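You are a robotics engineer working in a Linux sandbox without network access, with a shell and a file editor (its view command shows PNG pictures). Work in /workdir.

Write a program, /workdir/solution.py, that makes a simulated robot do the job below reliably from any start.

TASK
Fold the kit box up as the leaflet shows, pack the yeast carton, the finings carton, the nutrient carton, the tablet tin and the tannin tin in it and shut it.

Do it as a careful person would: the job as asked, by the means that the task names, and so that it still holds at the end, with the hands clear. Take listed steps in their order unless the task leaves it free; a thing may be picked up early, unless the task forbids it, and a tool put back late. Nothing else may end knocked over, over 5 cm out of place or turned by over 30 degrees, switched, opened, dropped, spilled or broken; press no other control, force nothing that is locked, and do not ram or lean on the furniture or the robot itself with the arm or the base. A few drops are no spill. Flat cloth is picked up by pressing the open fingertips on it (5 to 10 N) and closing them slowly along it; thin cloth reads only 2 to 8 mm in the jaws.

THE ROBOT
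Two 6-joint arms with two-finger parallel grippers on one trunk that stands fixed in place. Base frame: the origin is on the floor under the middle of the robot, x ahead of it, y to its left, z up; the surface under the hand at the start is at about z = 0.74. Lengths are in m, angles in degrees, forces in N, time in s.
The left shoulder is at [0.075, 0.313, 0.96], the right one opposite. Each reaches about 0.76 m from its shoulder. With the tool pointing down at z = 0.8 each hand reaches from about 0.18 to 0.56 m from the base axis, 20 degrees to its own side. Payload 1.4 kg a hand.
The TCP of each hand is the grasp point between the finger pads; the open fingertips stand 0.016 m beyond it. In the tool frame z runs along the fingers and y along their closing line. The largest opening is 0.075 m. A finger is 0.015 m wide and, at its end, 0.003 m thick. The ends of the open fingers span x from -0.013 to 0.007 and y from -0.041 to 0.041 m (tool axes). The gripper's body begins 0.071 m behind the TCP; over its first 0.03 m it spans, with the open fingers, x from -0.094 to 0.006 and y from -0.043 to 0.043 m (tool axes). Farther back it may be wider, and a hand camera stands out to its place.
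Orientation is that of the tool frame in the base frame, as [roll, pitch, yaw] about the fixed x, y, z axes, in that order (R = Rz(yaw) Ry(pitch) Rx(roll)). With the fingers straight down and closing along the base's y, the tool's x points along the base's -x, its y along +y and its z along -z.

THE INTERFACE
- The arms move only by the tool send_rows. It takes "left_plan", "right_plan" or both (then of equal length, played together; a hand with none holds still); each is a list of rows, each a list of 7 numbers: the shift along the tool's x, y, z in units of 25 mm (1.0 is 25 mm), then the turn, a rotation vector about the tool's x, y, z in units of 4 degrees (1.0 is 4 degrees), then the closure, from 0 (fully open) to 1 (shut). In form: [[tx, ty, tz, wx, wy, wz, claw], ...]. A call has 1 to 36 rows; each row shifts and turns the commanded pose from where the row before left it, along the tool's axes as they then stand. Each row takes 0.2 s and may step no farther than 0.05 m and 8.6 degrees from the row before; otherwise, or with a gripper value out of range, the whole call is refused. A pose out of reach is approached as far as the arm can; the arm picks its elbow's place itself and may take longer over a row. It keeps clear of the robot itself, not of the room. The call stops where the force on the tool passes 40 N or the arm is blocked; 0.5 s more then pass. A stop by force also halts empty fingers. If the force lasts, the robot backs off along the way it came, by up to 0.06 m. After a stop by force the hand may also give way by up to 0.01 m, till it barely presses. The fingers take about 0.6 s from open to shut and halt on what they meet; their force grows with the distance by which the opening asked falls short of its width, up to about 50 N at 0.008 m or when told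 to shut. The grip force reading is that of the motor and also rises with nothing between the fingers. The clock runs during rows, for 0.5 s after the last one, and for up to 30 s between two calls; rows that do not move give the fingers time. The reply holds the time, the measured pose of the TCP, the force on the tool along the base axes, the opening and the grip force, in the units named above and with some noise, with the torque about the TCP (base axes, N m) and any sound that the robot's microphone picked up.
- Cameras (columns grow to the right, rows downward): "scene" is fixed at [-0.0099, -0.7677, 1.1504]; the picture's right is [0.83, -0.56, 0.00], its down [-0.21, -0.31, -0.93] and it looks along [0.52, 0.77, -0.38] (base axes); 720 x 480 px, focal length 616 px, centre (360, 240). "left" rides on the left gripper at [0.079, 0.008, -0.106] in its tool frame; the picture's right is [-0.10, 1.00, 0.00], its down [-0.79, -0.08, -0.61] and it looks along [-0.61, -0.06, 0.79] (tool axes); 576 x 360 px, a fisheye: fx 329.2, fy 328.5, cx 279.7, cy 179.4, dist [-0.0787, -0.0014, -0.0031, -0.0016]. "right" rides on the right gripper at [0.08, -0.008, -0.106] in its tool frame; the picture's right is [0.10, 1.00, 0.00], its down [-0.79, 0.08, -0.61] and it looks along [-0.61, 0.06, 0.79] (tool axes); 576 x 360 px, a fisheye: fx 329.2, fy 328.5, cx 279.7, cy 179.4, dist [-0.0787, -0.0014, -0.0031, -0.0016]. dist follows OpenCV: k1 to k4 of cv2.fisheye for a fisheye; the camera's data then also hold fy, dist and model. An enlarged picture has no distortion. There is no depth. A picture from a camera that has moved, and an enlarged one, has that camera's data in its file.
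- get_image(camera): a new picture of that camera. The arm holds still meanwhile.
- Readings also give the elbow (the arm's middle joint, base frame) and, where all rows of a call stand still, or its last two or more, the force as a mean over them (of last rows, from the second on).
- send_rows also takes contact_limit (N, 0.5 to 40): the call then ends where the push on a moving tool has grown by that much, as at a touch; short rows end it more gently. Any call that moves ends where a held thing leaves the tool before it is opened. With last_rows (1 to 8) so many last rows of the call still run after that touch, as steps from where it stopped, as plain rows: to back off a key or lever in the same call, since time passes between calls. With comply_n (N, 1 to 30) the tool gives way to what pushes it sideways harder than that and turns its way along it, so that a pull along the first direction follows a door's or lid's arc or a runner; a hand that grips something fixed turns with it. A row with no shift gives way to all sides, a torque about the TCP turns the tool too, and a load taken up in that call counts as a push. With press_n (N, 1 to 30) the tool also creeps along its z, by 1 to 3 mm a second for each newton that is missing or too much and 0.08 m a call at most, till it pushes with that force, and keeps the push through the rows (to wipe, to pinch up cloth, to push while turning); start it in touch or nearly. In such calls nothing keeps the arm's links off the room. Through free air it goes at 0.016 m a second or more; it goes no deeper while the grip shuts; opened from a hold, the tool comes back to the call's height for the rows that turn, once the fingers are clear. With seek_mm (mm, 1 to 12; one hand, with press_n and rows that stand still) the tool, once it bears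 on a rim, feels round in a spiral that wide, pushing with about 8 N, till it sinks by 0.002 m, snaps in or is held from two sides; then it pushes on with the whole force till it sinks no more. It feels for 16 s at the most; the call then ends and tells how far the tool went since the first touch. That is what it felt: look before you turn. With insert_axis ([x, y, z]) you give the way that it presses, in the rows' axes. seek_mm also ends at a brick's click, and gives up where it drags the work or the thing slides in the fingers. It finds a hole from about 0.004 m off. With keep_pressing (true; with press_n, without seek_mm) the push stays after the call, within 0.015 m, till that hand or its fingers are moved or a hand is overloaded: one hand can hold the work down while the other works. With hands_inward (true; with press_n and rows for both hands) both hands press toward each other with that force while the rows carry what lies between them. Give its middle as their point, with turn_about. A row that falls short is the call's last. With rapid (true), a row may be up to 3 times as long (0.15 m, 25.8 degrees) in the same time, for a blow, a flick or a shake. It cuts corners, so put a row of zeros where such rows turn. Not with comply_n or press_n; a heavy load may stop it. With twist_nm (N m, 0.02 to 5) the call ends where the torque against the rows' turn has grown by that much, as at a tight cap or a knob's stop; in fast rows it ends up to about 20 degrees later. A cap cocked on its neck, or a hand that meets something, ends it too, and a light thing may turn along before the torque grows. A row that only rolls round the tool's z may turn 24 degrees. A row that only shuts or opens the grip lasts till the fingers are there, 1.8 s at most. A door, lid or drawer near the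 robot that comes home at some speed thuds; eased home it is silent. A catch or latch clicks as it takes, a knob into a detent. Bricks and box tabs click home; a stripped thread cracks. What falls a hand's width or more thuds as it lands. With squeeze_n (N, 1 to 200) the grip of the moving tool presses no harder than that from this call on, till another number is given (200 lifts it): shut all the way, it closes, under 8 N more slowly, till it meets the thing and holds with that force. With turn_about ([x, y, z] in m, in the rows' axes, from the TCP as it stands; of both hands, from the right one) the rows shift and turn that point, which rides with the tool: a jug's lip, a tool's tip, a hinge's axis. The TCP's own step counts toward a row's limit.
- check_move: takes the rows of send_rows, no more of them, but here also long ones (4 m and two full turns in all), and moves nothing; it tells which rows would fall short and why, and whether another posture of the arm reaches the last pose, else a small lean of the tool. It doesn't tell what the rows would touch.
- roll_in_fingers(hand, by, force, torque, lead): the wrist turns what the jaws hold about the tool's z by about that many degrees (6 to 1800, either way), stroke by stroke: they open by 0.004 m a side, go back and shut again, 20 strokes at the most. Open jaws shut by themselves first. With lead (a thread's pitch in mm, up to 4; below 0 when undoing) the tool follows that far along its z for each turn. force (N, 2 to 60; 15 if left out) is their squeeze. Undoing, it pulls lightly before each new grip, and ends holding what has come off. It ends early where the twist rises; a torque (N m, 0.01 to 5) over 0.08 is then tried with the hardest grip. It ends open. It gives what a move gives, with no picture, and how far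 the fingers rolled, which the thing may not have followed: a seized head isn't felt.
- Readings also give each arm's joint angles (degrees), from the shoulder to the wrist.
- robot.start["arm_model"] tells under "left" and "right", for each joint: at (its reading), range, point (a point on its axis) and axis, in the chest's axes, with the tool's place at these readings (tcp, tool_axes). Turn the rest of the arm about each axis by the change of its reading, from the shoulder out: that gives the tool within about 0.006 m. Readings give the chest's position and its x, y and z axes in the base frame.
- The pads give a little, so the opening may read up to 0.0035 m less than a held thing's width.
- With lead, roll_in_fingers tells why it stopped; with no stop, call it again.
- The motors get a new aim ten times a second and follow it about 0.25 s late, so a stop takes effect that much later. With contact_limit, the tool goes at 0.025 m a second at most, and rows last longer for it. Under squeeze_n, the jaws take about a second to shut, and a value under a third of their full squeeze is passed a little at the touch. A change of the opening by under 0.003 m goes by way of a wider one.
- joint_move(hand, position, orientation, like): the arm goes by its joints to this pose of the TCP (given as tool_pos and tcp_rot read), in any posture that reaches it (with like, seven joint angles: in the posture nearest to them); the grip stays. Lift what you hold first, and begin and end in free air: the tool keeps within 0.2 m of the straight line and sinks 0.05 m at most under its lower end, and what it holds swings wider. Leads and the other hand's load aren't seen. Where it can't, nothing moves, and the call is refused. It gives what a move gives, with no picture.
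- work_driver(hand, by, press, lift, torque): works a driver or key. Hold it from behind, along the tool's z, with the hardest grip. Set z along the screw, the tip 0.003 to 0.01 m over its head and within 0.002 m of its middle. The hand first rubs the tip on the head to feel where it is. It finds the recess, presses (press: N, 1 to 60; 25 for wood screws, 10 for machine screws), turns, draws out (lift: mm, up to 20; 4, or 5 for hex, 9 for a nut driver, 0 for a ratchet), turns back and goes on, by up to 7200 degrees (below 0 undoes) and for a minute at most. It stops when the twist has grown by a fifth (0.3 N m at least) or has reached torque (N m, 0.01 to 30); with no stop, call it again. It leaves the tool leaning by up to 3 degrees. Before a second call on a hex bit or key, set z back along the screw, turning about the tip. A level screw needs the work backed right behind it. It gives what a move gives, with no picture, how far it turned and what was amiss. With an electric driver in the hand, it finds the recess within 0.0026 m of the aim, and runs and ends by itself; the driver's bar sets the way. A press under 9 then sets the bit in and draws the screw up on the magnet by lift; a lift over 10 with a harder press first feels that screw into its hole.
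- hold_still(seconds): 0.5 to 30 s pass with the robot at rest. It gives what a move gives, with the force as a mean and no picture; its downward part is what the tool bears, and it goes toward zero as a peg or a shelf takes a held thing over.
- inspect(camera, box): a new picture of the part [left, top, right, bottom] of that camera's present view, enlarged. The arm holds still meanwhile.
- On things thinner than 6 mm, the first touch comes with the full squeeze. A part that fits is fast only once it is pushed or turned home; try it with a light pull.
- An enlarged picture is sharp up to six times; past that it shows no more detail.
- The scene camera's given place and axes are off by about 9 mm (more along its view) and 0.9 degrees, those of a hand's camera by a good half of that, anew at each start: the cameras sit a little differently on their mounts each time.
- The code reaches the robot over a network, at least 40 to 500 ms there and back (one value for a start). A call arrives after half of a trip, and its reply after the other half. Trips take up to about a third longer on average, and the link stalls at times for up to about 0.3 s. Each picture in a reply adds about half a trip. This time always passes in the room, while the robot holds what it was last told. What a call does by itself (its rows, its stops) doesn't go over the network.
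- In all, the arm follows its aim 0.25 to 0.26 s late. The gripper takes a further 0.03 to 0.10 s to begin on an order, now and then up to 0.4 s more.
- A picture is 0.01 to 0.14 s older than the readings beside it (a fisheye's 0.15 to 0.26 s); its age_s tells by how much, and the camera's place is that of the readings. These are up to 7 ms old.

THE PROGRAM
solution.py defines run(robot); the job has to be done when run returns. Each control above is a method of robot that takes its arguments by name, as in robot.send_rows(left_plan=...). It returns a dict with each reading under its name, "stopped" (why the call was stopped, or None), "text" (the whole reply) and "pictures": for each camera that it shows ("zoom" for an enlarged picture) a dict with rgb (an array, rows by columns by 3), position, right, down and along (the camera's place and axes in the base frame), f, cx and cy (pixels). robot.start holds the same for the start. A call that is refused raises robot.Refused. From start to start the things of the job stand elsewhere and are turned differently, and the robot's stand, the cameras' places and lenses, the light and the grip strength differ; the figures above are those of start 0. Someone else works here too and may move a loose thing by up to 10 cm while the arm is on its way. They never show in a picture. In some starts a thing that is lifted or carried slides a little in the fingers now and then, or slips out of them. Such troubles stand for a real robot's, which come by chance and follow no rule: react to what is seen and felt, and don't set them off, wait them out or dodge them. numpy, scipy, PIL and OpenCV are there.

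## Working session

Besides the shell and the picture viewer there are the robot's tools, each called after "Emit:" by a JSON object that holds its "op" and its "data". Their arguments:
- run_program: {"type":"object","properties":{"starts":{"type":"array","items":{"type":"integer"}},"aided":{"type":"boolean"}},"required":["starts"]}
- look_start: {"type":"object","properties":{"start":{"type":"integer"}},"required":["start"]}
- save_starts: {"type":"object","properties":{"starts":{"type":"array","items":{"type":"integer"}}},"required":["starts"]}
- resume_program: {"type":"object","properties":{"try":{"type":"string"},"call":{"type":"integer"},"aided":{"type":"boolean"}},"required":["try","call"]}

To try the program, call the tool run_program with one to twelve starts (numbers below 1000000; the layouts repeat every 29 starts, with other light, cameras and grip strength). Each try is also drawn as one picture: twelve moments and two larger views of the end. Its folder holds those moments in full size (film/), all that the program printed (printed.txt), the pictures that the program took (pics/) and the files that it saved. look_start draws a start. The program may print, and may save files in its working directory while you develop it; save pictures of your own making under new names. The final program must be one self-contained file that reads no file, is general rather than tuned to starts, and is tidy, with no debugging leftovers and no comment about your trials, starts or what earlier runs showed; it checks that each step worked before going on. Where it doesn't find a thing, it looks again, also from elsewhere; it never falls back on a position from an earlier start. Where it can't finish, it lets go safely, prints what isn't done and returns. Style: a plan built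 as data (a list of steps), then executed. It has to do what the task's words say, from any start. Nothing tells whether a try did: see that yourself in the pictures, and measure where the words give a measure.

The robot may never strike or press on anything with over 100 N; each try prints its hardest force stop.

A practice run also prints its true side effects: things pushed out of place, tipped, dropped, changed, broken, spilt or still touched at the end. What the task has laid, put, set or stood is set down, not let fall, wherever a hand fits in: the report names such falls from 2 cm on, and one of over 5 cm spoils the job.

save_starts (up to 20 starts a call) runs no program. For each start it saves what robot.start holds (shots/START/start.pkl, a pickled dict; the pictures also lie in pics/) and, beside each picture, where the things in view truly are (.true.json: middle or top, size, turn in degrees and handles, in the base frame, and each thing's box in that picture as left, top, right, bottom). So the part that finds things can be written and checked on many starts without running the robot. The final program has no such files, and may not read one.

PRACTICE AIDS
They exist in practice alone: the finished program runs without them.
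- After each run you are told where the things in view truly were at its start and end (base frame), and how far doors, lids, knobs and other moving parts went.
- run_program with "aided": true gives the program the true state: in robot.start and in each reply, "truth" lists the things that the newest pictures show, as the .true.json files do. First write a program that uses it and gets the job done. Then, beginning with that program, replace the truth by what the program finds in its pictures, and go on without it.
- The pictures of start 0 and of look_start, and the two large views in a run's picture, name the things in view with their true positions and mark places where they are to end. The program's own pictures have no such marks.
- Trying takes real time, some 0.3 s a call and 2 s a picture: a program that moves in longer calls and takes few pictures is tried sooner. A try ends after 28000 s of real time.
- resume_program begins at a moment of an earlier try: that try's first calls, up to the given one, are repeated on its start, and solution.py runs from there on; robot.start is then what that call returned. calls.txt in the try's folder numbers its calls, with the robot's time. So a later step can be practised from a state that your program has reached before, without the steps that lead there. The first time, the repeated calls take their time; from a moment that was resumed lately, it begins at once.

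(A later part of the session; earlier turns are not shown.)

View /workdir/runs/065_start12/film.png

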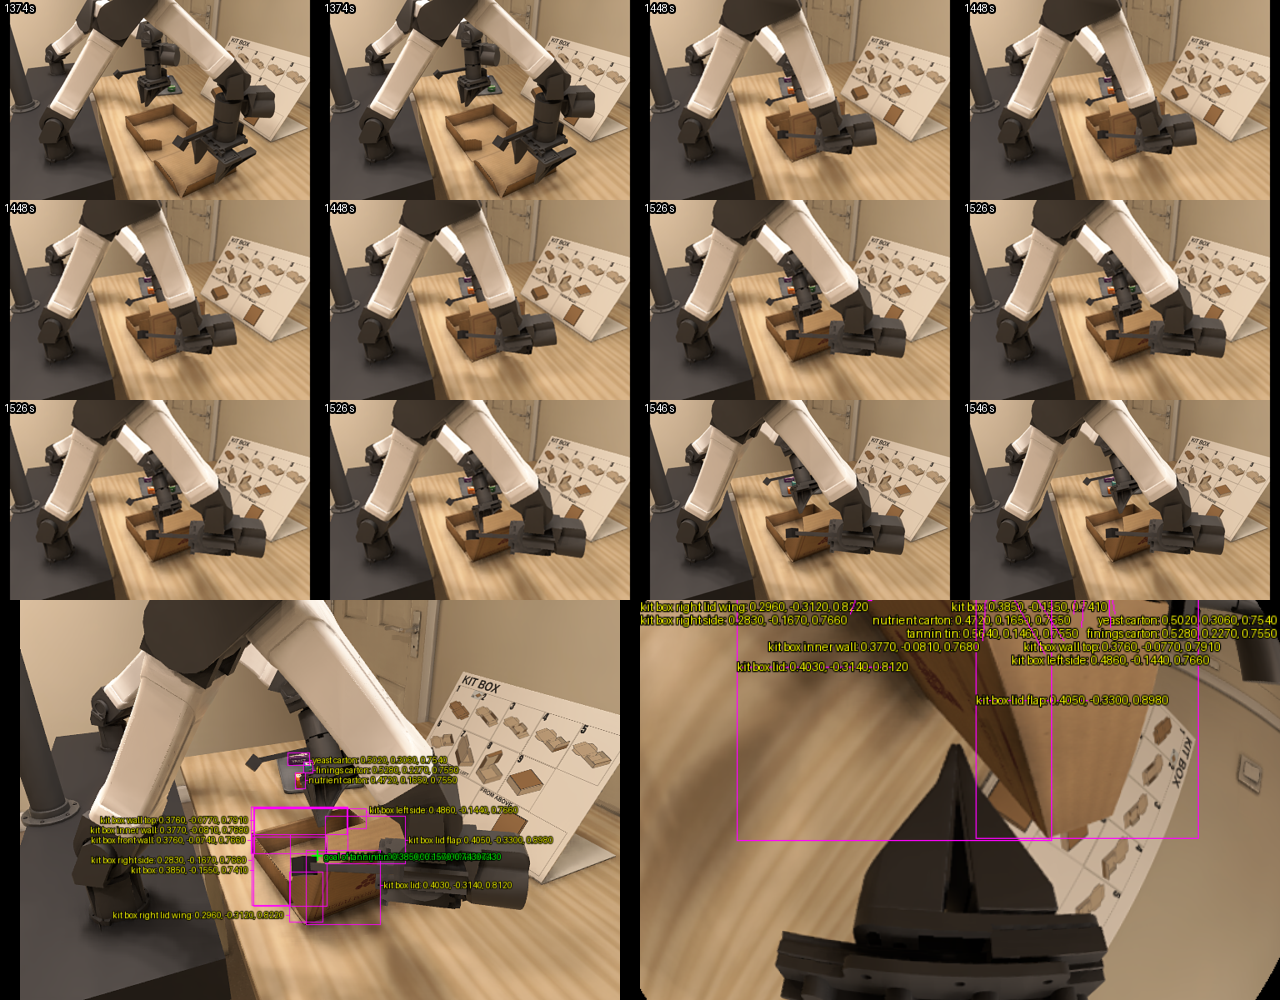

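```bash
cd /workdir/dev; cat steps.py
```

```text
# ---------------------------------------------------------------- ways of the hands at the box
def lifted(way, height):
    return Way(pose(position=height * UP) @ way.tool, way.opening)


class Crease:
    """A crease in cross-section: the inner fingertip pins the parent panel, the outer one works the flap.

    pin is that fingertip's distance from the crease, tilt the hand's lean toward the parent.
    """

    def __init__(self, box, name, along, camera_side):
        self.frame, self.pin, self.level = box.frame(), 0.01, 0.0
        self.out = np.array([*PANELS[name][2], 0.0])
        across = np.abs(self.out[[1, 0, 2]])
        self.point = np.array([*PANELS[name][1], 0.0]) * np.abs(self.out) + along * across
        self.camera_side = camera_side * across

    def way(self, tilt, span, press=0.0, share=1.0, lift=0.0, pull=0.0, ask=None):
        """The hand with its jaws span apart; share of the press lies on the inner fingertip."""
        t = np.radians(tilt)
        closing, pointing = np.cos(t) * self.out + np.sin(t) * UP, np.sin(t) * self.out - np.cos(t) * UP
        tool = hand(self.point - self.pin * self.out + (CARD + self.level + lift) * UP + (span / 2 + 0.003) * closing,
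                    pointing, self.camera_side)
        bearing = -np.sign(tool[:3, 1] @ closing) * (span / 2 + 0.002) * (2 * share - 1)
        return Way(self.frame @ tool, span if ask is None else ask,
                   self.frame[:3, :3] @ (-press * UP - pull * self.out), [0, bearing, TIP])

    def sweeping(self, length, fold, lean):
        """Tilt and span at which the outer finger holds a raised flap at this angle."""
        angle = np.radians(fold)
        tilts = np.radians(np.linspace(0, lean, 50))
        t = tilts[max(0, np.sum(length * np.sin(angle - tilts) - self.pin * np.sin(tilts) > 0.011) - 1)]
        radius = min(length, self.pin * np.sin(t) / np.sin(angle - t)) if angle - t > np.pi / 2 else length
        return np.degrees(t), self.pin * np.cos(t) + radius * np.cos(angle - t) - 0.0015

    def measure(self, arm):
        """Pin, height and tilt that the hand has now."""
        tool = inv(self.frame) @ arm.tool()
        closing = tool[:3, 1] * np.sign(tool[:3, 1] @ self.out)
        corner = apply(tool, [0, 0, TIP]) - (arm.opening / 2 + 0.003) * closing
        return (self.point - corner) @ self.out, corner[2] - CARD, np.degrees(np.arcsin(closing[2]))


def hold_ways(box, point, away, lean, camera_side):
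    """Shut fingertips on a point of the flat card, the hand leaning the way given (box frame)."""
    pointing = -np.sin(np.radians(lean)) * away - np.cos(np.radians(lean)) * UP
    way = Way(box.frame() @ hand([*point, CARD + 0.002], pointing, camera_side * np.cross(away, UP)), 0.0)
    return [lifted(way, 0.05), way]


def ear_ways(box, name, camera_side, turns, lean, brief=False):
    """An open hand comes down over a standing ear and its outer finger sweeps the ear in.

    The hand turns with the ear between the two angles in turns, and leans along the box's y by lean.
    """
    side, opening = PANELS[name][0], 0.034
    outward, onward = np.array([*PANELS[side][2], 0.0]), np.array([*PANELS[name][2], 0.0])
    wall = about(*crease(side), min(box.angles[side] + 2, 87))
    slant = turn([-1, 0, 0], lean) @ turn(np.cross(UP, outward), 3)

    def way(fold, off=0.0, push=0.0, lift=0.0):
        yaw = slant @ turn(np.cross(outward, onward), np.clip(fold, *turns))
        tool = hand(np.zeros(3), yaw @ -UP, camera_side * yaw @ onward)
        finger = hand_points(tool, opening)
        radius, height = np.interp(fold, [0, 50, 125], [0.043, 0.038, 0.05]), np.interp(fold, [0, 50, 125], [0.016, 0.021, 0.015])
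        finger = finger[(finger @ yaw @ UP < 0.033) & (finger @ yaw @ outward > 0)]
        frame = wall @ about(*crease(name), fold)
        normal, radial = frame[:3, 2], frame[:3, :3] @ onward
        ahead = finger @ normal
        weight = np.exp((ahead - ahead.max()) / 0.004)
        aim = apply(frame, outward * 0.126 + onward * (EAR_Y + radius))
        tip = np.linalg.solve([normal, radial, UP], [aim @ normal - ahead.max() - off,
                                                     (aim - weight @ finger / weight.sum()) @ radial, height + lift])
        return Way(box.frame() @ pose(position=tip) @ tool, opening, box.frame()[:3, :3] @ normal * push)
    start = box.angles[name]
    if brief:
        return [way(start, 0.015, lift=0.05), way(start, 0.015), way(45), way(90), way(128), way(54, lift=0.05)]
    return ([way(start, 0.015, lift=0.05), way(start, 0.015), way(start, 0.005)]
            + [way(fold, 0.0, np.interp(fold - start, [0, 50], [0.5, 1.5])) for fold in np.linspace(start + 3, 127, 16)]
            + [way(127, 0.0, 1.5)] * 2
            + [way(fold, lift=lift) for fold, lift in ((110, 0.0), (92, 0.0), (74, 0.0), (58, 0.0), (54, 0.025), (54, 0.055))])


def wall_grip(box, name, along, camera_side, lean):
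    """The way to hold a standing side wall from above."""
    outward = np.array([*PANELS[name][2], 0.0])
    tool = hand(outward * 0.124 + [0, along, CARD / 2], turn(UP, lean) @ -outward, [0, camera_side, 0])
    return Way(box.panel(name) @ tool, 0.03)


class Front:
    """The front wall in cross-section: u runs outward from its crease, z up from it.

    The outer fingertip bears on the wall at radius; push is a learnt outward force on top of the expected one.
    """
    LEAN, STEEP, OPEN, STRADDLE = 45, 58, 0.066, 0.038

    def __init__(self, box, along, camera_side):
        self.frame, self.along, self.camera_side = box.frame(), along, camera_side
        self.radius, self.push = 0.037, 0.0

    def way(self, tip, lean, opening, force=(0, 0), ask=None):
        """The hand, leaning outward, with the end of its outer finger's pad at tip (u, z)."""
        t = np.radians(lean)
        u, z = np.array(tip) - opening / 2 * np.array([np.cos(t), -np.sin(t)])
        tool = hand([self.along, -END_Y - u, z + CARD / 2], [0, np.sin(t), -np.cos(t)], [self.camera_side, 0, 0])
        return Way(self.frame @ tool, opening if ask is None else ask, self.frame[:3, :3] @ [0, -force[0], force[1]])

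    def pad(self, arm):
        """Points (u, z) along the outer finger's pad, from its end."""
        tool = inv(self.frame) @ arm.tool()
        pad = apply(tool, [[0, -np.sign(tool[1, 1]) * arm.opening / 2, TIP - s] for s in np.arange(0, 0.04, 0.001)])
        return -END_Y - pad[:, 1], pad[:, 2] - CARD / 2

    def height(self, arm):
        return self.pad(arm)[1][0]

    def measure(self, arm):
        """The angle at which the outer finger holds the wall, and its tip's radius."""
        u, z = self.pad(arm)
        radius = np.hypot(u, z)
        return np.degrees(np.arctan2(z, u) + CARD / 2 / radius)[radius < max(0.056, radius[0] + 1e-6)].max(), radius[0]

    def raising(self, angle, rest, lean=LEAN):
        """The outer finger, under the wall's far edge, holds it at this angle."""
        tip = self.radius * heading(angle) if angle + lean > 90 else 0.056 * heading(angle) - (0.056 - self.radius) * heading(90 - lean)
        tip -= CARD / 2 * heading(angle + 90)
        force = 0.19 * np.clip((angle - rest) / 30, 0, 1) / np.interp(angle, [42, 50], [0.056, self.radius])
        force = (force - self.push) * heading(angle + 90)
        return self.way((tip.real, max(tip.imag, 0.0065)), lean, self.OPEN, (force.real, force.imag))

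    def nearing(self, rest):
        way = self.raising(rest, rest)
        return [Way(pose(position=self.frame[:3, :3] @ [0, -back, rise]) @ way.tool, way.opening)
                for back, rise in ((0.04, 0.075), (0.028, 0.02), (0.014, 0.0))]

    def rolling(self, lean, depth=0.0, press=0.0):
        """The hand straightens about its outer fingertip, so that the inner one rolls the inner wall in."""
        height = self.radius - depth
        force = np.interp(lean, [6, 20, 45], [0, -1, -4]) + self.push, np.interp(lean, [6, 20, 50], [-10, -7, 0]) - press
        return self.way((CARD / 2 + height * np.sin(np.radians(90 - UPRIGHT)), height), lean,
                        np.interp(lean, [12, 30, self.STEEP], [self.STRADDLE, 0.037, 0.043]), force)


def lifting_ways(box, along, camera_side, lean, shares):
    """Hold the tuck flap from above and draw the lid up, pulling along it so that the back wall rises too."""
    tool = hand([along, FLAP_Y + 0.018, CARD / 2], turn(UP, lean) @ [0, -1, 0], [camera_side, 0, 0])
    ways = []
    for share in shares:
        angles = {name: box.angles[name] + (end - box.angles[name]) * part
                  for name, end, part in (('back', 42, max(0, share - 0.2) / 0.8), ('lid', 30, min(1, share / 0.5)), ('flap', 70, share ** 2))}
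        pull = box.panel('lid', **angles)[:3, :3] @ [0, 6, 1.2] * min(1, share / 0.4)
        ways.append(Way(box.panel('flap', **angles) @ tool, 0.0, pull))
    return ways


class Lid:
    """The lid, pushed from behind by the shut fingers.

    camera is the hand's turn about its fingers, swing its turn about the vertical.
    """
    FAR, NEAR = 0.125, 0.018      # where the fingertips bear, from the lid's crease

    def __init__(self, box, camera, swing):
        self.frame, self.camera, self.swing = box.frame(), camera, swing

    def way(self, back, lid, radius, push=0.0, off=0.0):
        wall = about(*crease('back'), back)
        panel = wall @ about(*crease('lid'), lid)
        slant = turn(UP, self.swing) @ turn([-1, 0, 0], np.interp(back + lid, [30, 80, 125, 165], [55, 52, 40, 18]))
        tool = hand(np.zeros(3), slant @ -UP, slant @ turn(UP, self.camera) @ [0, -1, 0])
        edges = finger_edges(tool, 0.0) @ panel[:3, :3]
        tip = apply(panel, [0, LID_Y + radius, -edges[edges[:, 1] < FLAP_Y - LID_Y - radius, 2].max() - off])
        force = unit(panel[:3, 2] + wall[:3, 2] * np.interp(radius, [0.03, 0.06], [0.8, 0])) * push
        return Way(self.frame @ pose(position=tip) @ tool, 0.0, self.frame[:3, :3] @ force)

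    def path(self, *marks):
        """Ways through marks (back, lid, radius, push), the first left out."""
        ways = []
        for a, b in zip(np.array(marks), np.array(marks[1:])):
            count = int(max(abs(b[:2].sum() - a[:2].sum()) / 4, abs(b[2] - a[2]) / 0.012)) + 1
            ways += [self.way(*mark) for mark in np.linspace(a, b, count + 1)[1:]]
        return ways

    def nearing(self, back, lid, radius):
        way = self.way(back, lid, radius, off=0.01)
        behind = Way(pose(position=self.frame[:3, 1] * 0.05) @ way.tool, way.opening)
        return [lifted(behind, 0.05), behind, way]

    def raising(self, back, lid):
        return [(back, lid, self.FAR, 0), (max(back, 28), 47, self.FAR, 1.5), (max(back, 28), 50, self.NEAR, 5), (50, 42, self.NEAR, 7.5), (92, 30, self.NEAR, 8)]

    def shutting(self, back, lid):
        return [(back, lid, self.NEAR, 0), (92, lid + 5, self.NEAR, 8), (92, 65, self.NEAR + 0.005, 9)]


def heading(degrees):
    return np.exp(1j * np.radians(degrees))


UPRIGHT = 85     # the front wall is kept short of upright, or it would wedge the ears and the side walls
# name: its width, the places along its crease to work at, the farthest that it is bent
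FLAPS = {'side+': (0.0485, (0.0, -0.025, 0.025), 140), 'side-': (0.0485, (0.0, -0.025, 0.025), 140),
         'wing+': (0.04, (0.222, 0.205), 140), 'wing-': (0.04, (0.222, 0.205), 140),
         'flap': (0.04, (0.0, -0.03, 0.03), 140), 'top': (0.0543, (0.018, -0.018), 140), 'front': (0.0525, (0.018, -0.018), 60)}


# ---------------------------------------------------------------- the work
GOOD = 0.15      # ease beyond this is of no use


class Option:
    """One way for an arm to do a piece of work, as a few of its poses."""

    def __init__(self, arm, ways, box, touch=(), cost=0.0, **how):
        self.arm, self.ways, self.cost, self.how = arm, ways, cost, how
        self.cap = GOOD
        self.keep_off(panel_slabs(box, touch))

    def keep_off(self, slabs):
        points = Room.postures(self.arm, self.ways)[1]
        self.cap = min([self.cap] + [10 * (slab.distance(points) - GIRTH).min() + 0.02 for slab in slabs])

    def rate(self, room, motions=np.eye(4)[None]):
        return np.minimum(room.ease(self.arm, self.ways, motions), self.cap) - self.cost


class Job:
    def __init__(self, robot, mover, box):
        self.robot, self.mover, self.box, self.room = robot, mover, box, Room()
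        self.left, self.right = mover.arms['left'], mover.arms['right']
        self.arms = (self.right, self.left)

    # ---- getting about
    def other(self, arm):
        return self.right if arm is self.left else self.left

    def cloud(self, arm):
        return self.room.postures(arm, [Way(arm.tool(), arm.opening)])[1]

    def travel(self, arm, way):
        """Up, over and down to a way in free air, by the lowest route that is clear."""
        mover, here, other = self.mover, self.mover.here(arm), self.cloud(self.other(arm))
        slabs, routes = panel_slabs(self.box), []
        for clear in (0.05, 0.085, 0.12, 0.16, 0.2, 0.24):
            ends = [lifted(w, max(0.0, self.box.table + clear - hand_points(w.tool, w.opening)[:, 2].min())) for w in (here, way)]
            first, last = (arm.solve(w.tool, seed_for(arm, w.tool))[0] for w in ends)
            route = [Way(arm.chain.forward(first + (last - first) * s), way.opening) for s in np.linspace(0.04, 0.96, 16)]
            points = self.room.postures(arm, route)[1]
            ease = min([0.1, self.room.ease(arm, route)[0] + 0.03, self.room.apart(points, other),
                        10 * (points[..., 2].min() - self.box.table - 0.02)]
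                       + [10 * (slab.distance(points) - GIRTH).min() - 0.08 for slab in slabs])
            routes.append((ease - 0.3 * clear, first, last))
            if ease > 0.06:
                break
        _, first, last = max(routes, key=lambda route: route[0])
        if gap(here.tool, arm.chain.forward(first))[0] > 0.003:
            mover.line(arm, Way(arm.chain.forward(first), here.opening), free=True)
        mover.swing(arm, last, way.opening)
        if gap(way.tool, arm.chain.forward(last))[0] > 0.002:
            mover.line(arm, way, 0.012, free=True)

    def park(self, arm):
        """Draw the arm up and aside."""
        way = Way(hand([0.29, 0.5 if arm is self.left else -0.52, self.box.table + 0.18], -UP, [-1, 0, 0]), arm.asked)
        if gap(way.tool, arm.tool())[0] > 0.03:
            self.travel(arm, way)

    def make_way(self, option):
        """Park the other arm if it is in this option's way."""
        other = self.other(option.arm)
        if self.room.apart(self.room.postures(option.arm, option.ways)[1], self.cloud(other)) < 0.7:
            self.park(other)

    def best(self, options):
        return max(options, key=lambda option: option.rate(self.room)[0])

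    def best_pair(self, holds, works):
        """The hold and the work, for one arm each, that go best together."""
        rates = {option: option.rate(self.room)[0] for option in holds + works}
< truncated lines 284-513 >
...[0] * 1.33, y) for y in (0, -0.03, 0.03)], (5, 25, 40))
        for hold in holds:
            hold.keep_off(tipped)
        lifts = []
        for arm, along, side, lean in itertools.product(self.arms, (0, -0.035, 0.035), (1, -1), (0, -30, 30)):
            way = wall_grip(self.box, near, along, side, lean)
            lifts.append(Option(arm, [lifted(way, 0.04)] + [Way(motion @ way.tool, 0.03) for motion in motions], self.box,
                                (near,), abs(lean) / 1000, motion=lambda angle: self.box.frame() @ about(point, axis, -angle) @ inv(self.box.frame())))
        return holds, lifts

    def tip_blank(self, name):
        mover = self.mover
        for _ in range(3):
            if self.box.angles[name] > 8:
                return True
            self.arrange(*[[[o for o in part if o.arm is owner] for part, owner in zip(self.tipping_options(name), pair)]
                           for pair in (self.arms, self.arms[::-1])])
            score, hold, lift = self.best_pair(*self.tipping_options(name))
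            arm, way = lift.arm, lift.ways[1]
            self.robot.say('tip', arm.side, score, hold.rate(self.room), lift.rate(self.room))
            self.hold_down(hold, 18)
            self.take_wall(lift)
            ways = [Way(lift.how['motion'](angle) @ way.tool, 0.0) for angle in np.linspace(0, 45, 16)]
            mover.follow(arm, ways[1:], rest=2)
            mover.follow(arm, ways[:6:-1])
            self.let_up(hold.arm)
            mover.follow(arm, ways[6::-1], rest=2)
            self.leave_wall(arm, way)
            self.locate(arm)
        return False

    def ear_options(self, name):
        options = []
        for arm, side, turns, lean in itertools.product(self.arms, (1, -1), ((0, 90), (25, 90), (0, 55), (25, 55)), (0, 20)):
            how = (side, turns, lean * self.own_side(arm))
            options.append(Option(arm, ear_ways(self.box, name, *how, True), self.box, (name, PANELS[name][0]),
                                  turns[0] / 1200 + (90 - turns[1]) / 2000 + lean / 1500, how=how))
        return options

    def turn_ear(self, name):
        """One hand holds the blank down, the other sweeps the ear in."""
        points = [(0, y) for y in (-0.165, -0.11, -0.055, -0.025, 0.0, 0.025, 0.055, 0.11, 0.17)]
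        for _ in range(3):
            if self.box.angles[name] > 62:
                return True
            self.arrange([self.ear_options(name)])
            score, hold, work = self.best_pair(self.hold_options(points), self.ear_options(name))
            arm = work.arm
            self.robot.say(name, arm.side, score, work.how['how'], apply(inv(self.box.frame()) @ hold.ways[-1].tool, [0, 0, TIP]) * 1000)
            self.hold_down(hold, 18)
            self.travel(arm, work.ways[0])
            self.locate(arm)
            ways = ear_ways(self.box, name, *work.how['how'])
            self.mover.line(arm, ways[1], 0.012, free=True)
            self.mover.follow(arm, ways[2:8])
            self.mover.follow(arm, ways[8:-6])
            self.mover.follow(arm, ways[-6:])
            self.let_up(hold.arm)
            self.locate(arm)
        return self.box.angles[name] > 58

    def front_holds(self):
        return [hold for hold in self.hold_options([(0, y) for y in (-0.015, 0.005, 0.025)])
                if self.own_side(hold.arm) > 0]

    def roll_options(self):
        options, rest = [], self.box.angles['front']
        for arm, side, along in itertools.product(self.arms, (1, -1), (0.0, -0.025, 0.025)):
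            if self.own_side(arm) < 0:
                front = Front(self.box, along, side)
                ways = front.nearing(rest)[::2] + [front.rolling(front.STEEP), front.rolling(30), front.rolling(2, 0.015)]
                options.append(Option(arm, ways, self.box, ('inner', 'top', 'front', 'front ear+', 'front ear-'), abs(along), front=front))
        return options

    def roll_front(self):
        mover = self.mover
        self.arrange([self.front_holds(), self.roll_options()])
        score, hold, work = self.best_pair(self.front_holds(), self.roll_options())
        worker, front = work.arm, work.how['front']
        self.robot.say('front', score, front.along, front.camera_side)
        self.hold_down(hold, 20)
        self.travel(worker, work.ways[0])
        self.locate(worker)
        front.frame, rest = self.box.frame(), self.box.angles['front']

        def steer(goal):
            angle, radius = front.measure(worker)
            front.push = np.clip(front.push + (angle - goal) * 0.1, -5, 5)
            self.robot.say('   goal', goal, 'est', angle, 'r', radius * 1000, 'push', front.push)
            return angle, radius

        def move(way):
            steps = between(mover.here(worker), way, 0.005, 4)
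            mover.follow(worker, [Way(step.tool, opening, way.force) for step, opening in
                                  zip(steps + steps[-1:], [worker.asked] + [step.opening for step in steps])], squeeze_n=45)
        for way in front.nearing(rest)[1:]:
            mover.line(worker, way, 0.01, free=True)
        angle = rest
        for goal in [a for a in (48, 62, 74, UPRIGHT) if a > rest + 5]:
            mover.follow(worker, [front.raising(a, rest, np.interp(a, [50, 80], [front.LEAN, front.STEEP]))
                                  for a in np.linspace(angle, goal, int((goal - angle) / 4) + 2)[1:]])
            angle = goal
            steer(goal)
        for lean in (front.STEEP, 48, 38, 28, 17, 6):
            for _ in range(2):
                move(front.rolling(lean))
                if steer(UPRIGHT)[0] < UPRIGHT + 4:
                    break
        for press in (0, 3, 6):
            move(front.rolling(5, front.radius - 0.02, press))
            steer(UPRIGHT)
            if front.height(worker) < 0.026:
                break
        for opening in (0.03, 0.026, 0.022, 0.018, 0.014):
            if front.height(worker) > 0.026:
                self.squeeze(worker, front.way((0.002, front.height(worker)), 2, opening, (front.push / 3, -10)), 45)
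        return self.lock_front(worker, front)

    def lock_front(self, arm, front):
        """One hand, astride the rolled wall, squeezes it till its tabs stand over the slots; the other presses them home."""
        mover, other = self.mover, self.other(arm)

        def astride(opening, ask, height=None, press=0.0, lean=0.0):
            return front.way((opening / 2 - 0.003, height or front.height(arm)), lean, opening, (0, -press), ask=ask)
        mover.follow(arm, [astride(0.02, arm.asked)], rest=2)
        for lean in (0, 4, -4):
            mover.line(arm, astride(0.018, 0.026, 0.008), 0.005, rest=2)
            self.squeeze(arm, astride(0.01, 0.0, press=-3, lean=lean), 200)
            if arm.opening < 0.0098:
                break
        shut, slack = arm.opening, 0.0002
        for reach in (0.0, 0.006, -0.005):
            for _ in range(3):
                mover.follow(arm, [astride(0.01, shut + slack)], rest=5)
                if arm.opening < shut + 0.001 and arm.grip < 18:
                    break
                slack += 0.0004 if arm.grip >= 18 else -0.0004
                self.squeeze(arm, astride(0.01, 0.0), 200)
            self.let_up(other)
            self.press_ridge(other, front, reach)
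            if mover.clicks >= 2:
                break
            self.squeeze(arm, astride(0.01, 0.0), 200)
        mover.follow(arm, [astride(0.01, 0.0125)] * 3 + [astride(0.012, 0.03)], rest=2)
        self.let_up(other)
        mover.line(arm, astride(0.012, 0.03, 0.08), free=True)
        self.locate(arm)
        return mover.clicks >= 2

    def ridge_options(self, arm, alongs, behind, reach=0.0):
        """Ways to lay a finger across the rolled wall's top, from behind it (1) or from before it (-1)."""
        options = []
        for along, swing, (lean, camera) in itertools.product(alongs, (0, 20, -20), ((55, 90), (55, -90), (46, 90), (46, -90), (36, 0))):
            slant = turn(UP, swing + 90 - 90 * behind) @ turn([-1, 0, 0], lean)
            tool = hand(np.zeros(3), slant @ -UP, slant @ turn(UP, camera) @ [0, -1, 0])
            edges = finger_edges(tool, 0.0)
            onward = behind * edges[:, 1]
            lowest = edges[np.argmax(onward - 2 * edges[:, 2] - (onward > onward[edges[:, 2].argmin()] + 0.013 + reach))]
            way = Way(self.box.frame() @ pose(position=[along, 0.005 - END_Y + 0.001 * behind, 0.0545] - lowest) @ tool, 0.0)
            options.append(Option(arm, [lifted(way, 0.015), way], self.box, ('front', 'top', 'inner', 'front ear+', 'front ear-'),
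                                  abs(swing) / 1000 + (lean == 46) * 0.03))
        return options

    def press_ridge(self, arm, front, reach):
        """Press the rolled wall's top down till both tabs have clicked."""
        mover, beside = self.mover, self.cloud(self.other(arm))
        ridge = max(self.ridge_options(arm, front.camera_side * np.array([0.06, 0.074]), 1, reach),
                    key=lambda o: min(o.rate(self.room)[0], self.room.apart(self.room.postures(arm, o.ways)[1], beside) + 0.1 - o.cost))
        above, way = ridge.ways
        self.robot.say('ridge', ridge.rate(self.room), self.room.apart(self.room.postures(arm, ridge.ways)[1], beside), ridge.cost)
        onward = self.box.frame()[:3, :3] @ [0, -1, 0]
        behind = Way(pose(position=-0.04 * onward + 0.01 * UP) @ above.tool, 0.0)
        mover.line(arm, lifted(behind, 0.015), free=True)
        mover.line(arm, above, 0.012, free=True)
        mover.trim(arm, 0.002)
        mover.follow(arm, [lifted(way, 0.009), lifted(way, 0.004)] + [Way(way.tool, 0.0, [0, 0, -3])] * 2)
        for press in (9, 15, 22):
            if mover.clicks < 2 and arm.tool()[2, 3] > way.tool[2, 3] - 0.012:
                mover.follow(arm, [Way(way.tool, 0.0, (press - less) * (0.25 * onward - UP)) for less in (3, 0)], rest=3)
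        mover.follow(arm, [Way(way.tool, 0.0, -5 * UP), way, above])

    # ---- the lid
    def floor_holds(self):
        return [hold for hold in self.hold_options([(0, y) for y in (0.0, 0.02, 0.035)]) if self.own_side(hold.arm) < 0]

    def lifting_options(self):
        options = []
        for arm, along, side, lean in itertools.product(self.arms, (0, -0.04, 0.04), (1, -1), (0, -25, 25)):
            if self.own_side(arm) > 0:
                first, *rest = lifting_ways(self.box, along, side, lean, (0, 0.5, 1))
                first.opening = 0.03
                options.append(Option(arm, [lifted(first, 0.04), first] + rest, self.box, ('flap',), abs(lean) / 1000 + abs(along) / 2,
                                      how=(along, side, lean)))
        return options

    def lift_lid(self):
        """One hand holds the floor down, the other takes the tuck flap and lifts the lid by it."""
        mover = self.mover
        for _ in range(3):
            if self.box.angles['back'] + self.box.angles['lid'] > 18:
                return True
            self.arrange([self.floor_holds(), self.lifting_options()])
            score, hold, lift = self.best_pair(self.floor_holds(), self.lifting_options())
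            arm = lift.arm
            self.robot.say('lift', arm.side, score, lift.how['how'])
            self.hold_down(hold, 20)
            self.take_wall(lift)
            ways = lifting_ways(self.box, *lift.how['how'], np.linspace(0, 1, 20))
            mover.follow(arm, ways[1:], rest=2)
            mover.follow(arm, [Way(way.tool, 0.0, way.force * k / 10) for k, way in enumerate(ways[9:-1])][::-1], rest=2)
            self.leave_wall(arm, Way(ways[9].tool, 0.03))
            self.let_up(hold.arm)
            self.locate(arm)
        return False

    def pushing_options(self, marks):
        options, start = [], (self.box.angles['back'], self.box.angles['lid'])
        for arm, camera, swing in itertools.product(self.arms, (60, -60, 90, -90, 120, -120), (0, -20, 20, -40, 40)):
            if self.own_side(arm) > 0:
                lid = Lid(self.box, camera, swing)
                ways = lid.nearing(*marks(lid, *start)[0][:3]) + [lid.way(*mark) for mark in marks(lid, *start)]
                option = Option(arm, ways, self.box, ('back', 'lid', 'flap', 'wing+', 'wing-', 'back ear+', 'back ear-', 'side+', 'side-'),
                                abs(swing) / 1000 + abs(abs(camera) - 90) / 1000, lid=lid)
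                option.keep_off([Slab(self.box.frame(), [-1, -1, -1], [1, 1, 0])])
                options.append(option)
        return options

    def raise_back(self):
        """One hand holds the floor down, the other gets under the lid and pushes the back wall upright."""
        mover = self.mover
        for _ in range(3):
            if self.box.angles['back'] > 38:
                return True
            self.arrange([self.floor_holds(), self.pushing_options(Lid.raising)])
            hold, work = self.best(self.floor_holds()), self.best(self.pushing_options(Lid.raising))
            arm, lid = work.arm, work.how['lid']
            self.robot.say('raise', work.rate(self.room), lid.camera, lid.swing)
            self.hold_down(hold, 20)
            self.travel(arm, work.ways[0])
            self.locate(arm)
            lid.frame, marks = self.box.frame(), lid.raising(self.box.angles['back'], self.box.angles['lid'])
            for way in lid.nearing(*marks[0][:3])[1:]:
                mover.line(arm, way, 0.012, free=True)
            for pair in zip(marks, marks[1:]):
                mover.follow(arm, lid.path(*pair))
            mover.follow(arm, lid.path(marks[-1], (45, 25, lid.NEAR + 0.01, 0)))
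            for way in lid.nearing(45, 25, lid.NEAR + 0.01)[::-1]:
                mover.line(arm, way, free=True)
            self.let_up(hold.arm)
            self.locate(arm)
        return False

    def shut_lid(self):
        mover = self.mover
        holder = self.left if self.own_side(self.left) < 0 else self.right
        self.arrange([self.ridge_options(holder, (0.0, -0.03, 0.03), -1), self.pushing_options(Lid.shutting)])
        hold, work = self.best(self.ridge_options(holder, (0.0, -0.03, 0.03), -1)), self.best(self.pushing_options(Lid.shutting))
        arm, lid = work.arm, work.how['lid']
        self.robot.say('shut', hold.rate(self.room), work.rate(self.room), lid.camera, lid.swing)
        self.hold_down(hold, 16)
        self.travel(arm, work.ways[0])
        self.locate(arm)
        lid.frame, marks = self.box.frame(), lid.shutting(self.box.angles['back'], self.box.angles['lid'])
        for way in lid.nearing(*marks[0][:3])[1:]:
            mover.line(arm, way, 0.012, free=True)
        mover.follow(arm, lid.path(*marks[:2]))
        for mark in np.linspace(marks[1], marks[2], 7):
            mover.follow(arm, [lid.way(*mark)], rest=2)
            self.robot.checkpoint(str(self.robot.n), quiet=True, lid=(lid.camera, lid.swing, lid.frame))
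        self.robot.get_image(camera=hold.arm.side)
        self.robot.zoom(self.box.frame()[:3, 3] + 0.06 * UP, 0.11)
```

```bash
cd /workdir/dev; cat model.py; grep -n "front=\|fe+=\|fe-=" ../runs/056_start12/trace.txt | cut -c1-200 | head -30
```

```text
# ---------------------------------------------------------------- the box blank
# Box frame: origin under the middle of the floor panel, x across to a side wall,
# y from the front wall to the lid, z up.  Lengths in m, fold angles in degrees.
CARD = 0.003
SIDE_X, END_Y, EAR_Y, WALL = 0.1015, 0.0815, 0.0785, 0.049
TOP_Y, INNER_Y, INNER_END = -0.1305, -0.137, -0.1848
LID_Y, FLAP_Y, FLAP_END, WING_X = 0.1305, 0.2835, 0.3235, 0.097
SIDE_END, WING_END = 0.150, 0.137


def mirrored(half):
    return half + [(-x, y) for x, y in half[::-1]]


def make_panels():
    """name: (parent, a point of the crease, direction away from the crease, outline)."""
    panels = {
        'floor': (None, None, None, mirrored([(SIDE_X, END_Y), (SIDE_X, -END_Y)])),
        'front': ('floor', (0, -END_Y), (0, -1), mirrored([(0.103, -END_Y), (0.103, TOP_Y)])),
        'top': ('front', (0, TOP_Y), (0, -1), mirrored([(0.099, TOP_Y), (0.099, INNER_Y)])),
        'inner': ('top', (0, INNER_Y), (0, -1), mirrored([
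            (0.099, INNER_Y), (0.096, INNER_END), (0.073, INNER_END), (0.071, -0.1875),
            (0.040, -0.1875), (0.038, INNER_END)])),
        'back': ('floor', (0, END_Y), (0, 1), mirrored([(SIDE_X, LID_Y), (SIDE_X, END_Y)])),
        'lid': ('back', (0, LID_Y), (0, 1), mirrored([(WING_X, FLAP_Y), (WING_X, LID_Y)])),
        'flap': ('lid', (0, FLAP_Y), (0, 1), mirrored([(0.0795, FLAP_END), (0.0905, FLAP_Y)])),
    }
    for s, tag in ((1, '+'), (-1, '-')):
        def own(points):
            return [(s * x, y) for x, y in points][::s]
        panels['side' + tag] = ('floor', (s * SIDE_X, 0), (s, 0), own([
            (SIDE_X, EAR_Y), (SIDE_END, EAR_Y), (SIDE_END, -EAR_Y), (SIDE_X, -EAR_Y)]))
        panels['front ear' + tag] = ('side' + tag, (s * 0.126, -EAR_Y), (0, -1), own([
            (0.1045, -EAR_Y), (0.148, -EAR_Y), (0.148, -0.119), (0.138, -0.1385), (0.1045, -0.1385)]))
        panels['back ear' + tag] = ('side' + tag, (s * 0.126, EAR_Y), (0, 1), own([
            (0.1045, 0.134), (0.138, 0.134), (0.148, 0.115), (0.148, EAR_Y), (0.1045, EAR_Y)]))
        panels['wing' + tag] = ('lid', (s * WING_X, 0.2), (s, 0), own([
            (WING_X, 0.2765), (WING_END, 0.2612), (WING_END, 0.183), (0.1275, 0.165),
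            (0.1165, 0.1485), (0.104, 0.1375), (WING_X, 0.1365)]))
    return panels


PANELS = make_panels()
HINGES = [name for name in PANELS if name != 'floor']


def crease(name):
    """A point and the axis of a panel's crease, on the flat blank."""
    _, point, outward, _ = PANELS[name]
    return np.array([*point, CARD / 2]), np.cross([*outward, 0.0], UP)


def panel_frames(angles):
    """Where each panel of the flat blank has gone, in the box frame."""
    frames = {'floor': np.eye(4)}
    for name in HINGES:
        frames[name] = frames[PANELS[name][0]] @ about(*crease(name), angles[name])
    return frames


class Box:
    """What is known of the box: its place on the table and its fold angles."""

    def __init__(self, x, y, yaw, table):
        self.place = np.array([x, y, yaw], float)
        self.table = table
        self.angles = dict.fromkeys(HINGES, 0.0)

    def frame(self, place=None):
        x, y, yaw = self.place if place is None else place
        return pose(rot([0, 0, yaw]), [x, y, self.table])

    def set_frame(self, frame):
        self.place = np.array([frame[0, 3], frame[1, 3], np.arctan2(frame[1, 0], frame[0, 0])])

    def panel(self, name, **angles):
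        return self.frame() @ panel_frames({**self.angles, **angles})[name]
3:386 travel R(-3,-140,80) m(-1,1,-5) z(1,0) F(0,0,-2) o28.6 g0 box=420,-242,741,-172,0 side+=78 fe+=77 be+=69 top=58 inner=9 side-=80 be-=74 fe-=65
13:396 squeeze R(18,-107,2) m(-2,0,-1) z(-1,3) F(-1,-3,17) o51.6 g8 box=420,-243,742,-173,0 front=2 top=77
14:397 stroke R(19,-98,22) m(-2,0,-4) z(1,-48) F(1,-4,10) o46.8 g7 fe+=79 front=52 top=86 side-=76 fe-=81
15:398 stroke R(17,-109,19) m(-2,-2,3) z(-1,-30) F(-1,0,1) o45.2 g1 box=421,-246,742,-172,0 fe+=77 front=24 top=76 inner=13 fe-=71 STOP row 8 (right hand): the held thing left
17:400 stroke R(17,-123,51) m(-1,-4,-1) z(-0,-2) F(2,1,0) o70.9 g0 box=421,-248,742,-172,0 front=20 top=58 inner=9
42:422 roll_fron L(0,-83,50) m(0,1,-1) z(0,46) F(0,-4,-3) o66.4 g2 front=46 fe-=72
44:423 roll_fron L(1,-81,55) m(1,-1,-3) z(-0,50) F(-0,-2,-4) o66.5 g3 front=52 fe-=75
46:424 roll_fron L(1,-75,63) m(1,-1,-0) z(0,55) F(1,-4,-1) o66.4 g2 fe+=82 front=66 fe-=80
48:425 roll_fron L(0,-71,66) m(0,-2,1) z(0,58) F(-0,-7,1) o66.5 g1 fe+=86 front=77 top=55 fe-=89
50:426 move L(1,-73,61) m(1,2,5) z(0,59) F(1,-3,1) o43.5 g1 fe+=94 front=83 top=51 fe-=96
52:427 move L(-0,-69,54) m(-0,5,1) z(-0,49) F(0,-3,-1) o40.6 g2 fe+=103 front=90 fe-=105
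56:429 move L(-2,-69,53) m(-2,4,3) z(-0,39) F(2,-4,3) o37.7 g2 side+=79 front=88 top=60 inner=11
60:431 move L(-3,-68,47) m(-3,4,1) z(-0,29) F(2,-2,6) o35.1 g4 side+=84 fe+=106 top=72 inner=14 fe-=110
64:433 move L(-3,-71,42) m(-3,1,-1) z(-1,18) F(1,-1,8) o32.0 g3 side+=91 fe+=100 front=85 top=90 inner=16 fe-=103
68:435 move L(-5,-68,45) m(-4,2,22) z(0,7) F(2,-3,18) o31.5 g0 inner=19 fe-=102
72:437 move L(-4,-70,42) m(-4,1,19) z(0,6) F(1,-2,26) o31.6 g1 inner=24 fe-=100
74:438 move L(-3,-71,39) m(-3,-0,17) z(0,6) F(0,-2,27) o31.6 g1 fe+=99 top=86 inner=27
77:440 squeeze L(-4,-72,17) m(-4,2,-21) z(-1,2) F(2,-0,4) o21.7 g2 fe+=90 front=89 top=97 inner=62 fe-=90
85:448 roll_fron L(-2,-78,90) m(-2,2,-2) z(-1,0) F(0,0,-2) o25.8 g0 side+=81 fe+=80 front=50 top=58 inner=48 fe-=79
```

```bash
cd /workdir/dev; sed -n 280,516p steps.py
```

```text
    def best_pair(self, holds, works):
        """The hold and the work, for one arm each, that go best together."""
        rates = {option: option.rate(self.room)[0] for option in holds + works}
        clouds = {option: self.room.postures(option.arm, option.ways[-1:] if option in holds else option.ways)[1] for option in rates}
        best = (-np.inf, None, None)
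        for hold, work in sorted(((h, w) for h in holds for w in works if h.arm is not w.arm), key=lambda p: -min(rates[p[0]], rates[p[1]])):
            least, both = min(rates[hold], rates[work]), 0.05 * (rates[hold] + rates[work])
            if least + both > best[0]:
                score = min(least, self.room.apart(clouds[hold], clouds[work]) - hold.cost - work.cost) + both
                best = max(best, (score, hold, work), key=lambda pair: pair[0])
        return best

    # ---- moving the box to where the arms work well
    def motions(self):
        """Shifts and turns of the box that keep it on the free table, and what each costs."""
        centre, points = self.box.frame()[:3, 3], footprint(self.box)
        steps = np.array(list(itertools.product(np.arange(-0.14, 0.15, 0.02), np.arange(-0.12, 0.25, 0.03), range(-40, 41, 10))))
        turns = Rotation.from_euler('z', steps[:, 2:], degrees=True).as_matrix()
        motions = np.tile(np.eye(4), (len(steps), 1, 1))
        motions[:, :3, :3], motions[:, :3, 3] = turns, centre + steps * [1, 1, 0] - turns @ centre
        moved = points @ turns.transpose(0, 2, 1) + motions[:, None, :3, 3]
        now, end = self.room.margin(points).min(), self.room.margin(moved).min(1)
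        fits = (end >= min(now, 0.015)) & (self.room.margin((moved + points) / 2).min(1) >= min(now, 0.01) - 0.005)
        length = np.linalg.norm(steps * [1, 1, 0.002], axis=1)
        cost = np.where(length > 1e-6, 0.03 + 0.2 * length, 0.0) + 2 * np.maximum(0, 0.035 - end)
        return motions[fits], cost[fits]

    def arrange(self, *choices):
        """Slide the box to where one of the choices goes best; each is a list of needs, each need a list of options."""
        def rate(motions):
            return np.max([np.min([np.max([option.rate(self.room, motions) for option in need], 0) for need in needs], 0)
                           for needs in choices], 0)
        grips = [Option(arm, [lifted(way, 0.04), way], self.box, (name,), abs(lean) / 1000)
                 for name in ('side+', 'side-') if self.box.angles[name] > 50 for arm in self.arms
                 for way, lean in [(wall_grip(self.box, name, 0.0, side, lean), lean) for side in (1, -1) for lean in (0, -30, 30)]]
        if not grips or rate(np.eye(4)[None])[0] > 0.09 and self.room.margin(footprint(self.box)).min() > 0.015:
            return False
        motions, cost = self.motions()
        grips = [grip for grip in grips if grip.rate(self.room)[0] > -0.05]
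        if not grips:
            return False
        holds = np.array([np.minimum(grip.rate(self.room, motions), grip.rate(self.room)) for grip in grips])
        chosen = np.argmax(np.minimum(rate(motions), holds.max(0) + 0.12) - cost)
        self.robot.say('arrange', rate(np.eye(4)[None]), rate(motions[[chosen]]), (apply(motions[chosen], self.box.frame()[:3, 3]) - self.box.frame()[:3, 3]) * 1000, np.degrees(rotvec(motions[chosen][:3, :3])[2]))
        if np.allclose(motions[chosen], np.eye(4)):
            return False
        self.slide(grips[np.argmax(holds[:, chosen])], motions[chosen])
        return True

    def take_wall(self, grip):
        arm, (above, way) = grip.arm, grip.ways[:2]
        self.travel(arm, above)
        self.mover.line(arm, way, 0.012, free=True)
        self.mover.trim(arm, 0.002)
        self.squeeze(arm, Way(way.tool, 0.0), 20)

    def leave_wall(self, arm, way):
        self.mover.follow(arm, [way], rest=4)
        self.mover.line(arm, Way(way.tool @ pose(position=(0, 0, -0.05)), way.opening), free=True)

    def slide(self, grip, motion):
        arm, mover, way = grip.arm, self.mover, grip.ways[1]
        self.make_way(Option(arm, [way, Way(motion @ way.tool, 0.03)], self.box))
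        self.take_wall(grip)
        start, end = Way(lifted(way, 0.003).tool, 0.0), Way(motion @ lifted(way, 0.003).tool, 0.0)
        mover.follow(arm, [start] + between(start, end, 0.01, 3), rest=2)
        mover.trim(arm, 0.003, 1)
        self.leave_wall(arm, Way(motion @ way.tool, 0.03))
        self.box.set_frame(motion @ self.box.frame())
        self.locate(arm)

    # ---- folding a flap with one hand
    def flap_options(self, name):
        options = []
        for arm, along, side, lean in itertools.product(self.arms, FLAPS[name][1], (1, -1), (49, 42, 35)):
            if name in ('top', 'front') and along * side < 0:
                continue
            c = Crease(self.box, name, along, side)
            ways = [c.way(0, 0.06, lift=0.045), c.way(-6, 0.06), c.way(lean + 2, 0.045), c.way(lean, 0.003)]
            if name == 'front':
                c.pin = -0.002
                ways = [c.way(0, FULL_OPENING, lift=0.06), c.way(-6, 0.06), c.way(lean + 2, 0.053)]
            elif self.folded(name) > 66 and name != 'top':
                c.pin = 0.04
                ways[2:] = [c.way(lean + 2, 0.045), c.way(lean, 0.015)]
            touch = (name, 'top', 'inner', 'front ear+', 'front ear-') if name in ('top', 'front') else (name,)
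            options.append(Option(arm, ways, self.box, touch, (49 - lean) / 140 + (abs(along - np.mean(FLAPS[name][1]))) / 3, crease=c, lean=lean))
        return options

    def squeeze(self, arm, way, force):
        self.mover.follow(arm, [way], rest=6, squeeze_n=force)

    def stroke(self, arm, name, crease, lean, attempt):
        """Grip a flap between its edge and its crease, and lean the hand toward the parent panel."""
        mover, length, rest = self.mover, FLAPS[name][0], self.folded(name)
        flat, reach = rest < 20, length * np.cos(np.radians(rest))
        crease.frame, crease.level, crease.pin = self.box.frame(), 0.0, 0.009
        wide = reach + crease.pin + 0.008 + min(rest, 30) / 10000
        if name == 'front':
            crease.pin, wide = -0.002, FULL_OPENING
            mover.line(arm, crease.way(-2.8, wide, lift=0.03), free=True)
            crease.pin, wide = 0.008, 0.07
        mover.line(arm, crease.way(-2.8, wide, lift=0.007), 0.006, free=True)
        mover.trim(arm)
        mover.follow(arm, [crease.way(-2.8, wide, lift=0.003), crease.way(-2.8, wide, lift=0.001)]
                     + [crease.way(-2.8, wide, force, 0.4) for force in (3, 3, 6, 12)])
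        press, share = (21, 0.45) if flat else (14, 0.7)
        crease.pin, crease.level, tilt = crease.measure(arm)
        arm.rebase(crease.way(tilt, wide))
        mover.follow(arm, [crease.way(tilt, wide, press, share)])
        press -= np.clip(arm.force[2] - press - 1, 0, 6)
        crease.pin, ask = 0.003, reach - (0.005 if name == 'top' and flat else 0.007 if rest < 25 else 0.01)
        self.squeeze(arm, crease.way(tilt, reach - 0.002, press, share, pull=2 * flat, ask=ask), 20)
        while flat and arm.opening > reach + 0.001 and share > 0.2:
            share -= 0.16
            mover.follow(arm, [crease.way(tilt, reach - 0.002, press, share, ask=ask)], rest=3)
        leaned = 0
        if name == 'top' and rest > 27:
            leaned, ask = self.close_on(arm, name, crease, 0, 0, ask)
        crease.pin, span = crease.measure(arm)[0], arm.opening
        if not flat or span > reach - 0.0055:
            leaned = min(lean, FLAPS[name][2] - np.degrees(np.arccos(min(1, span / length))))
            mover.follow(arm, [crease.way(tilt, span, press, 0.8, pull=2 * flat, ask=ask)]
                         + [crease.way(tilt + t, span, press - t * (press - 10) / 50, 1, pull=2 * flat, ask=ask)
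                            for t in np.linspace(2, leaned + 3, 10)])
        if name not in ('top', 'front') and rest > 16:
            leaned, ask = self.close_on(arm, name, crease, leaned, lean, ask)
        shut = arm.opening < 0.006
        crease.pin, span = crease.measure(arm)[0], arm.opening
        back = -6 if shut else max(0.0, leaned - 22 - rest / 3)
        mover.follow(arm, [crease.way(t, span, 6, ask=ask) for t in np.linspace(leaned, back, 7)])
        crease.pin, wide = crease.measure(arm)[0], span + 0.024
        crease.pin += 0.008
        mover.follow(arm, [crease.way(back, span + (wide - span) * s, lift=lift, ask=min(wide, FULL_OPENING))
                           for s, lift in ((0.4, 0.002), (1, 0.006), (1, 0.012))]
                     + [crease.way(back * (1 - s), wide, lift=0.012 + 0.036 * s, ask=min(wide, FULL_OPENING)) for s in (0.25, 0.5, 0.75, 1)])

    def close_on(self, arm, name, crease, leaned, lean, ask):
        """Close the jaws step by step, so that the outer one sweeps the flap up; returns the hand's lean and the opening asked."""
        length, _, farthest = FLAPS[name]
        crease.pin = crease.measure(arm)[0]
        while arm.opening > 0.005:
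            span, held, ask = arm.opening, ask, max(0.0, min(ask - 0.004, arm.opening - 0.012))
            crease.pin += 0.001
            tilts = np.linspace(leaned, min(lean, farthest - np.degrees(np.arccos(ask / length))), 4)[1:]
            if tilts[-1] < leaned:
                self.mover.follow(arm, [crease.way(t, span, 9, ask=held) for t in tilts])
            leaned = tilts[-1]
            self.squeeze(arm, crease.way(leaned + 1, max(0.003, ask + 0.003), 9, ask=ask), 30)
            if arm.opening > span - 0.004:
                break
        return leaned, ask

    def overfold(self, arm, name, crease, lean):
        """Pin the parent panel well inside the crease and close the jaws, so that the flap goes far past upright."""
        mover, length, rest = self.mover, FLAPS[name][0], self.folded(name)
        crease.frame, crease.level, crease.pin = self.box.frame(), 0.0, 0.85 * length
        tilt = crease.sweeping(length, rest, lean)[0] - 8
        crease.pin = min(crease.pin, (0.072 - length * np.cos(np.radians(rest - tilt))) / np.cos(np.radians(tilt)))
        mover.line(arm, crease.way(0, FULL_OPENING, lift=0.06), free=True)
        mover.follow(arm, [crease.way(tilt * s, FULL_OPENING, lift=0.006 + 0.054 * (1 - s)) for s in np.linspace(0.15, 1, 7)], free=True)
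        mover.follow(arm, [crease.way(tilt, FULL_OPENING, lift=0.002)] + [crease.way(tilt, FULL_OPENING, force) for force in (3, 8, 14)])
        crease.pin = crease.measure(arm)[0]
        folds = np.linspace(rest + 5, 165, 9)
        ways = [crease.way(*crease.sweeping(length, fold, lean), np.interp(fold, [110, 150], [14, 24])) for fold in folds]
        mover.follow(arm, ways[:5], squeeze_n=25)
        self.squeeze(arm, ways[6], 25)
        self.squeeze(arm, ways[8], 25)
        crease.pin = crease.measure(arm)[0]
        mover.follow(arm, [crease.way(t, span, 5) for t, span in
                           [crease.sweeping(length, fold, lean) for fold in (135, 115, 95)] + [(25, FULL_OPENING), (15, FULL_OPENING)]]
                     + [crease.way(15 * (1 - s), FULL_OPENING, lift=0.06 * s) for s in (0.1, 0.25, 0.5, 0.75, 1)])

    def folded(self, name):
        return self.box.angles[name] + (self.box.angles['inner'] if name == 'top' else 0)

    def fold_flap(self, name, least=78):
        crease = None
        for attempt in range(14):
            if self.folded(name) > least:
                return True
            if self.arrange([self.flap_options(name)]) or crease is None or attempt % 3 == 0:
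                option = self.best(self.flap_options(name))
                arm, crease = option.arm, option.how['crease']
                self.robot.say(name, arm.side, option.how['lean'], option.rate(self.room), crease.point * 1000, crease.camera_side)
                self.make_way(option)
                self.travel(arm, option.ways[0])
                self.locate(arm)
            if self.folded(name) > 66 and name != 'top':
                self.overfold(arm, name, crease, option.how['lean'])
                least -= 4
            else:
                self.stroke(arm, name, crease, option.how['lean'], attempt)
            self.locate(arm)
        return False

    # ---- work for two hands
    def own_side(self, arm):
        """The way along the box's y toward this arm's side."""
        return (1 if arm is self.left else -1) * np.sign(np.cos(self.box.place[2]))

    def hold_options(self, points, leans=(30, 45)):
        options = []
        for arm, point, lean, swing, side in itertools.product(self.arms, points, leans, (0, 35, -20), (1, -1)):
            away = turn(UP, swing if arm is self.left else -swing) @ [0, self.own_side(arm), 0]
            cost = lean / 5000 + 0.15 * (abs(point[1]) > END_Y)
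            options.append(Option(arm, hold_ways(self.box, point, away, lean, side), self.box, cost=cost))
        return options

    def hold_down(self, hold, force, above=0.012):
        """Press the shut fingertips on the flat card."""
        def at(lift, press=0.0):
            return Way(lifted(hold.ways[-1], lift).tool, 0.0, [0, 0, -press])
        arm = hold.arm
        self.make_way(hold)
        self.travel(arm, at(above))
        self.mover.follow(arm, [at(lift) for lift in np.arange(above - 0.006, 0.004, -0.006)] + [at(0.002), at(0, 3), at(0, 3), at(0, force / 2), at(0, force)], rest=2)
        if abs(arm.force[2] - force) > 3:
            self.mover.follow(arm, [at(0, 2 * force - arm.force[2])], rest=2)

    def let_up(self, arm):
        here = arm.tool()
        away = unit(UP - here[:3, 2])
        self.mover.follow(arm, [Way(pose(position=away * lift) @ here, arm.asked) for lift in (0.004, 0.012, 0.03, 0.05, 0.07)])

    def tipping_options(self, name):
        """Hold a flat side wall down, and lift the blank by the other one."""
        near = 'side+' if name == 'side-' else 'side-'
        point, axis = crease(name)
        motions = [self.box.frame() @ about(point, axis, -angle) @ inv(self.box.frame()) for angle in (0, 22, 43)]
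        tipped = [Slab(motions[-1] @ slab.frame, slab.low, slab.high) for slab in panel_slabs(self.box, (name,), low=True)
                  if abs(slab.low[0] + slab.high[0]) < 0.1 or slab.low[0] * point[0] < 0]
        holds = self.hold_options([(point[0] * 1.33, y) for y in (0, -0.03, 0.03)], (5, 25, 40))
        for hold in holds:
            hold.keep_off(tipped)
        lifts = []
```

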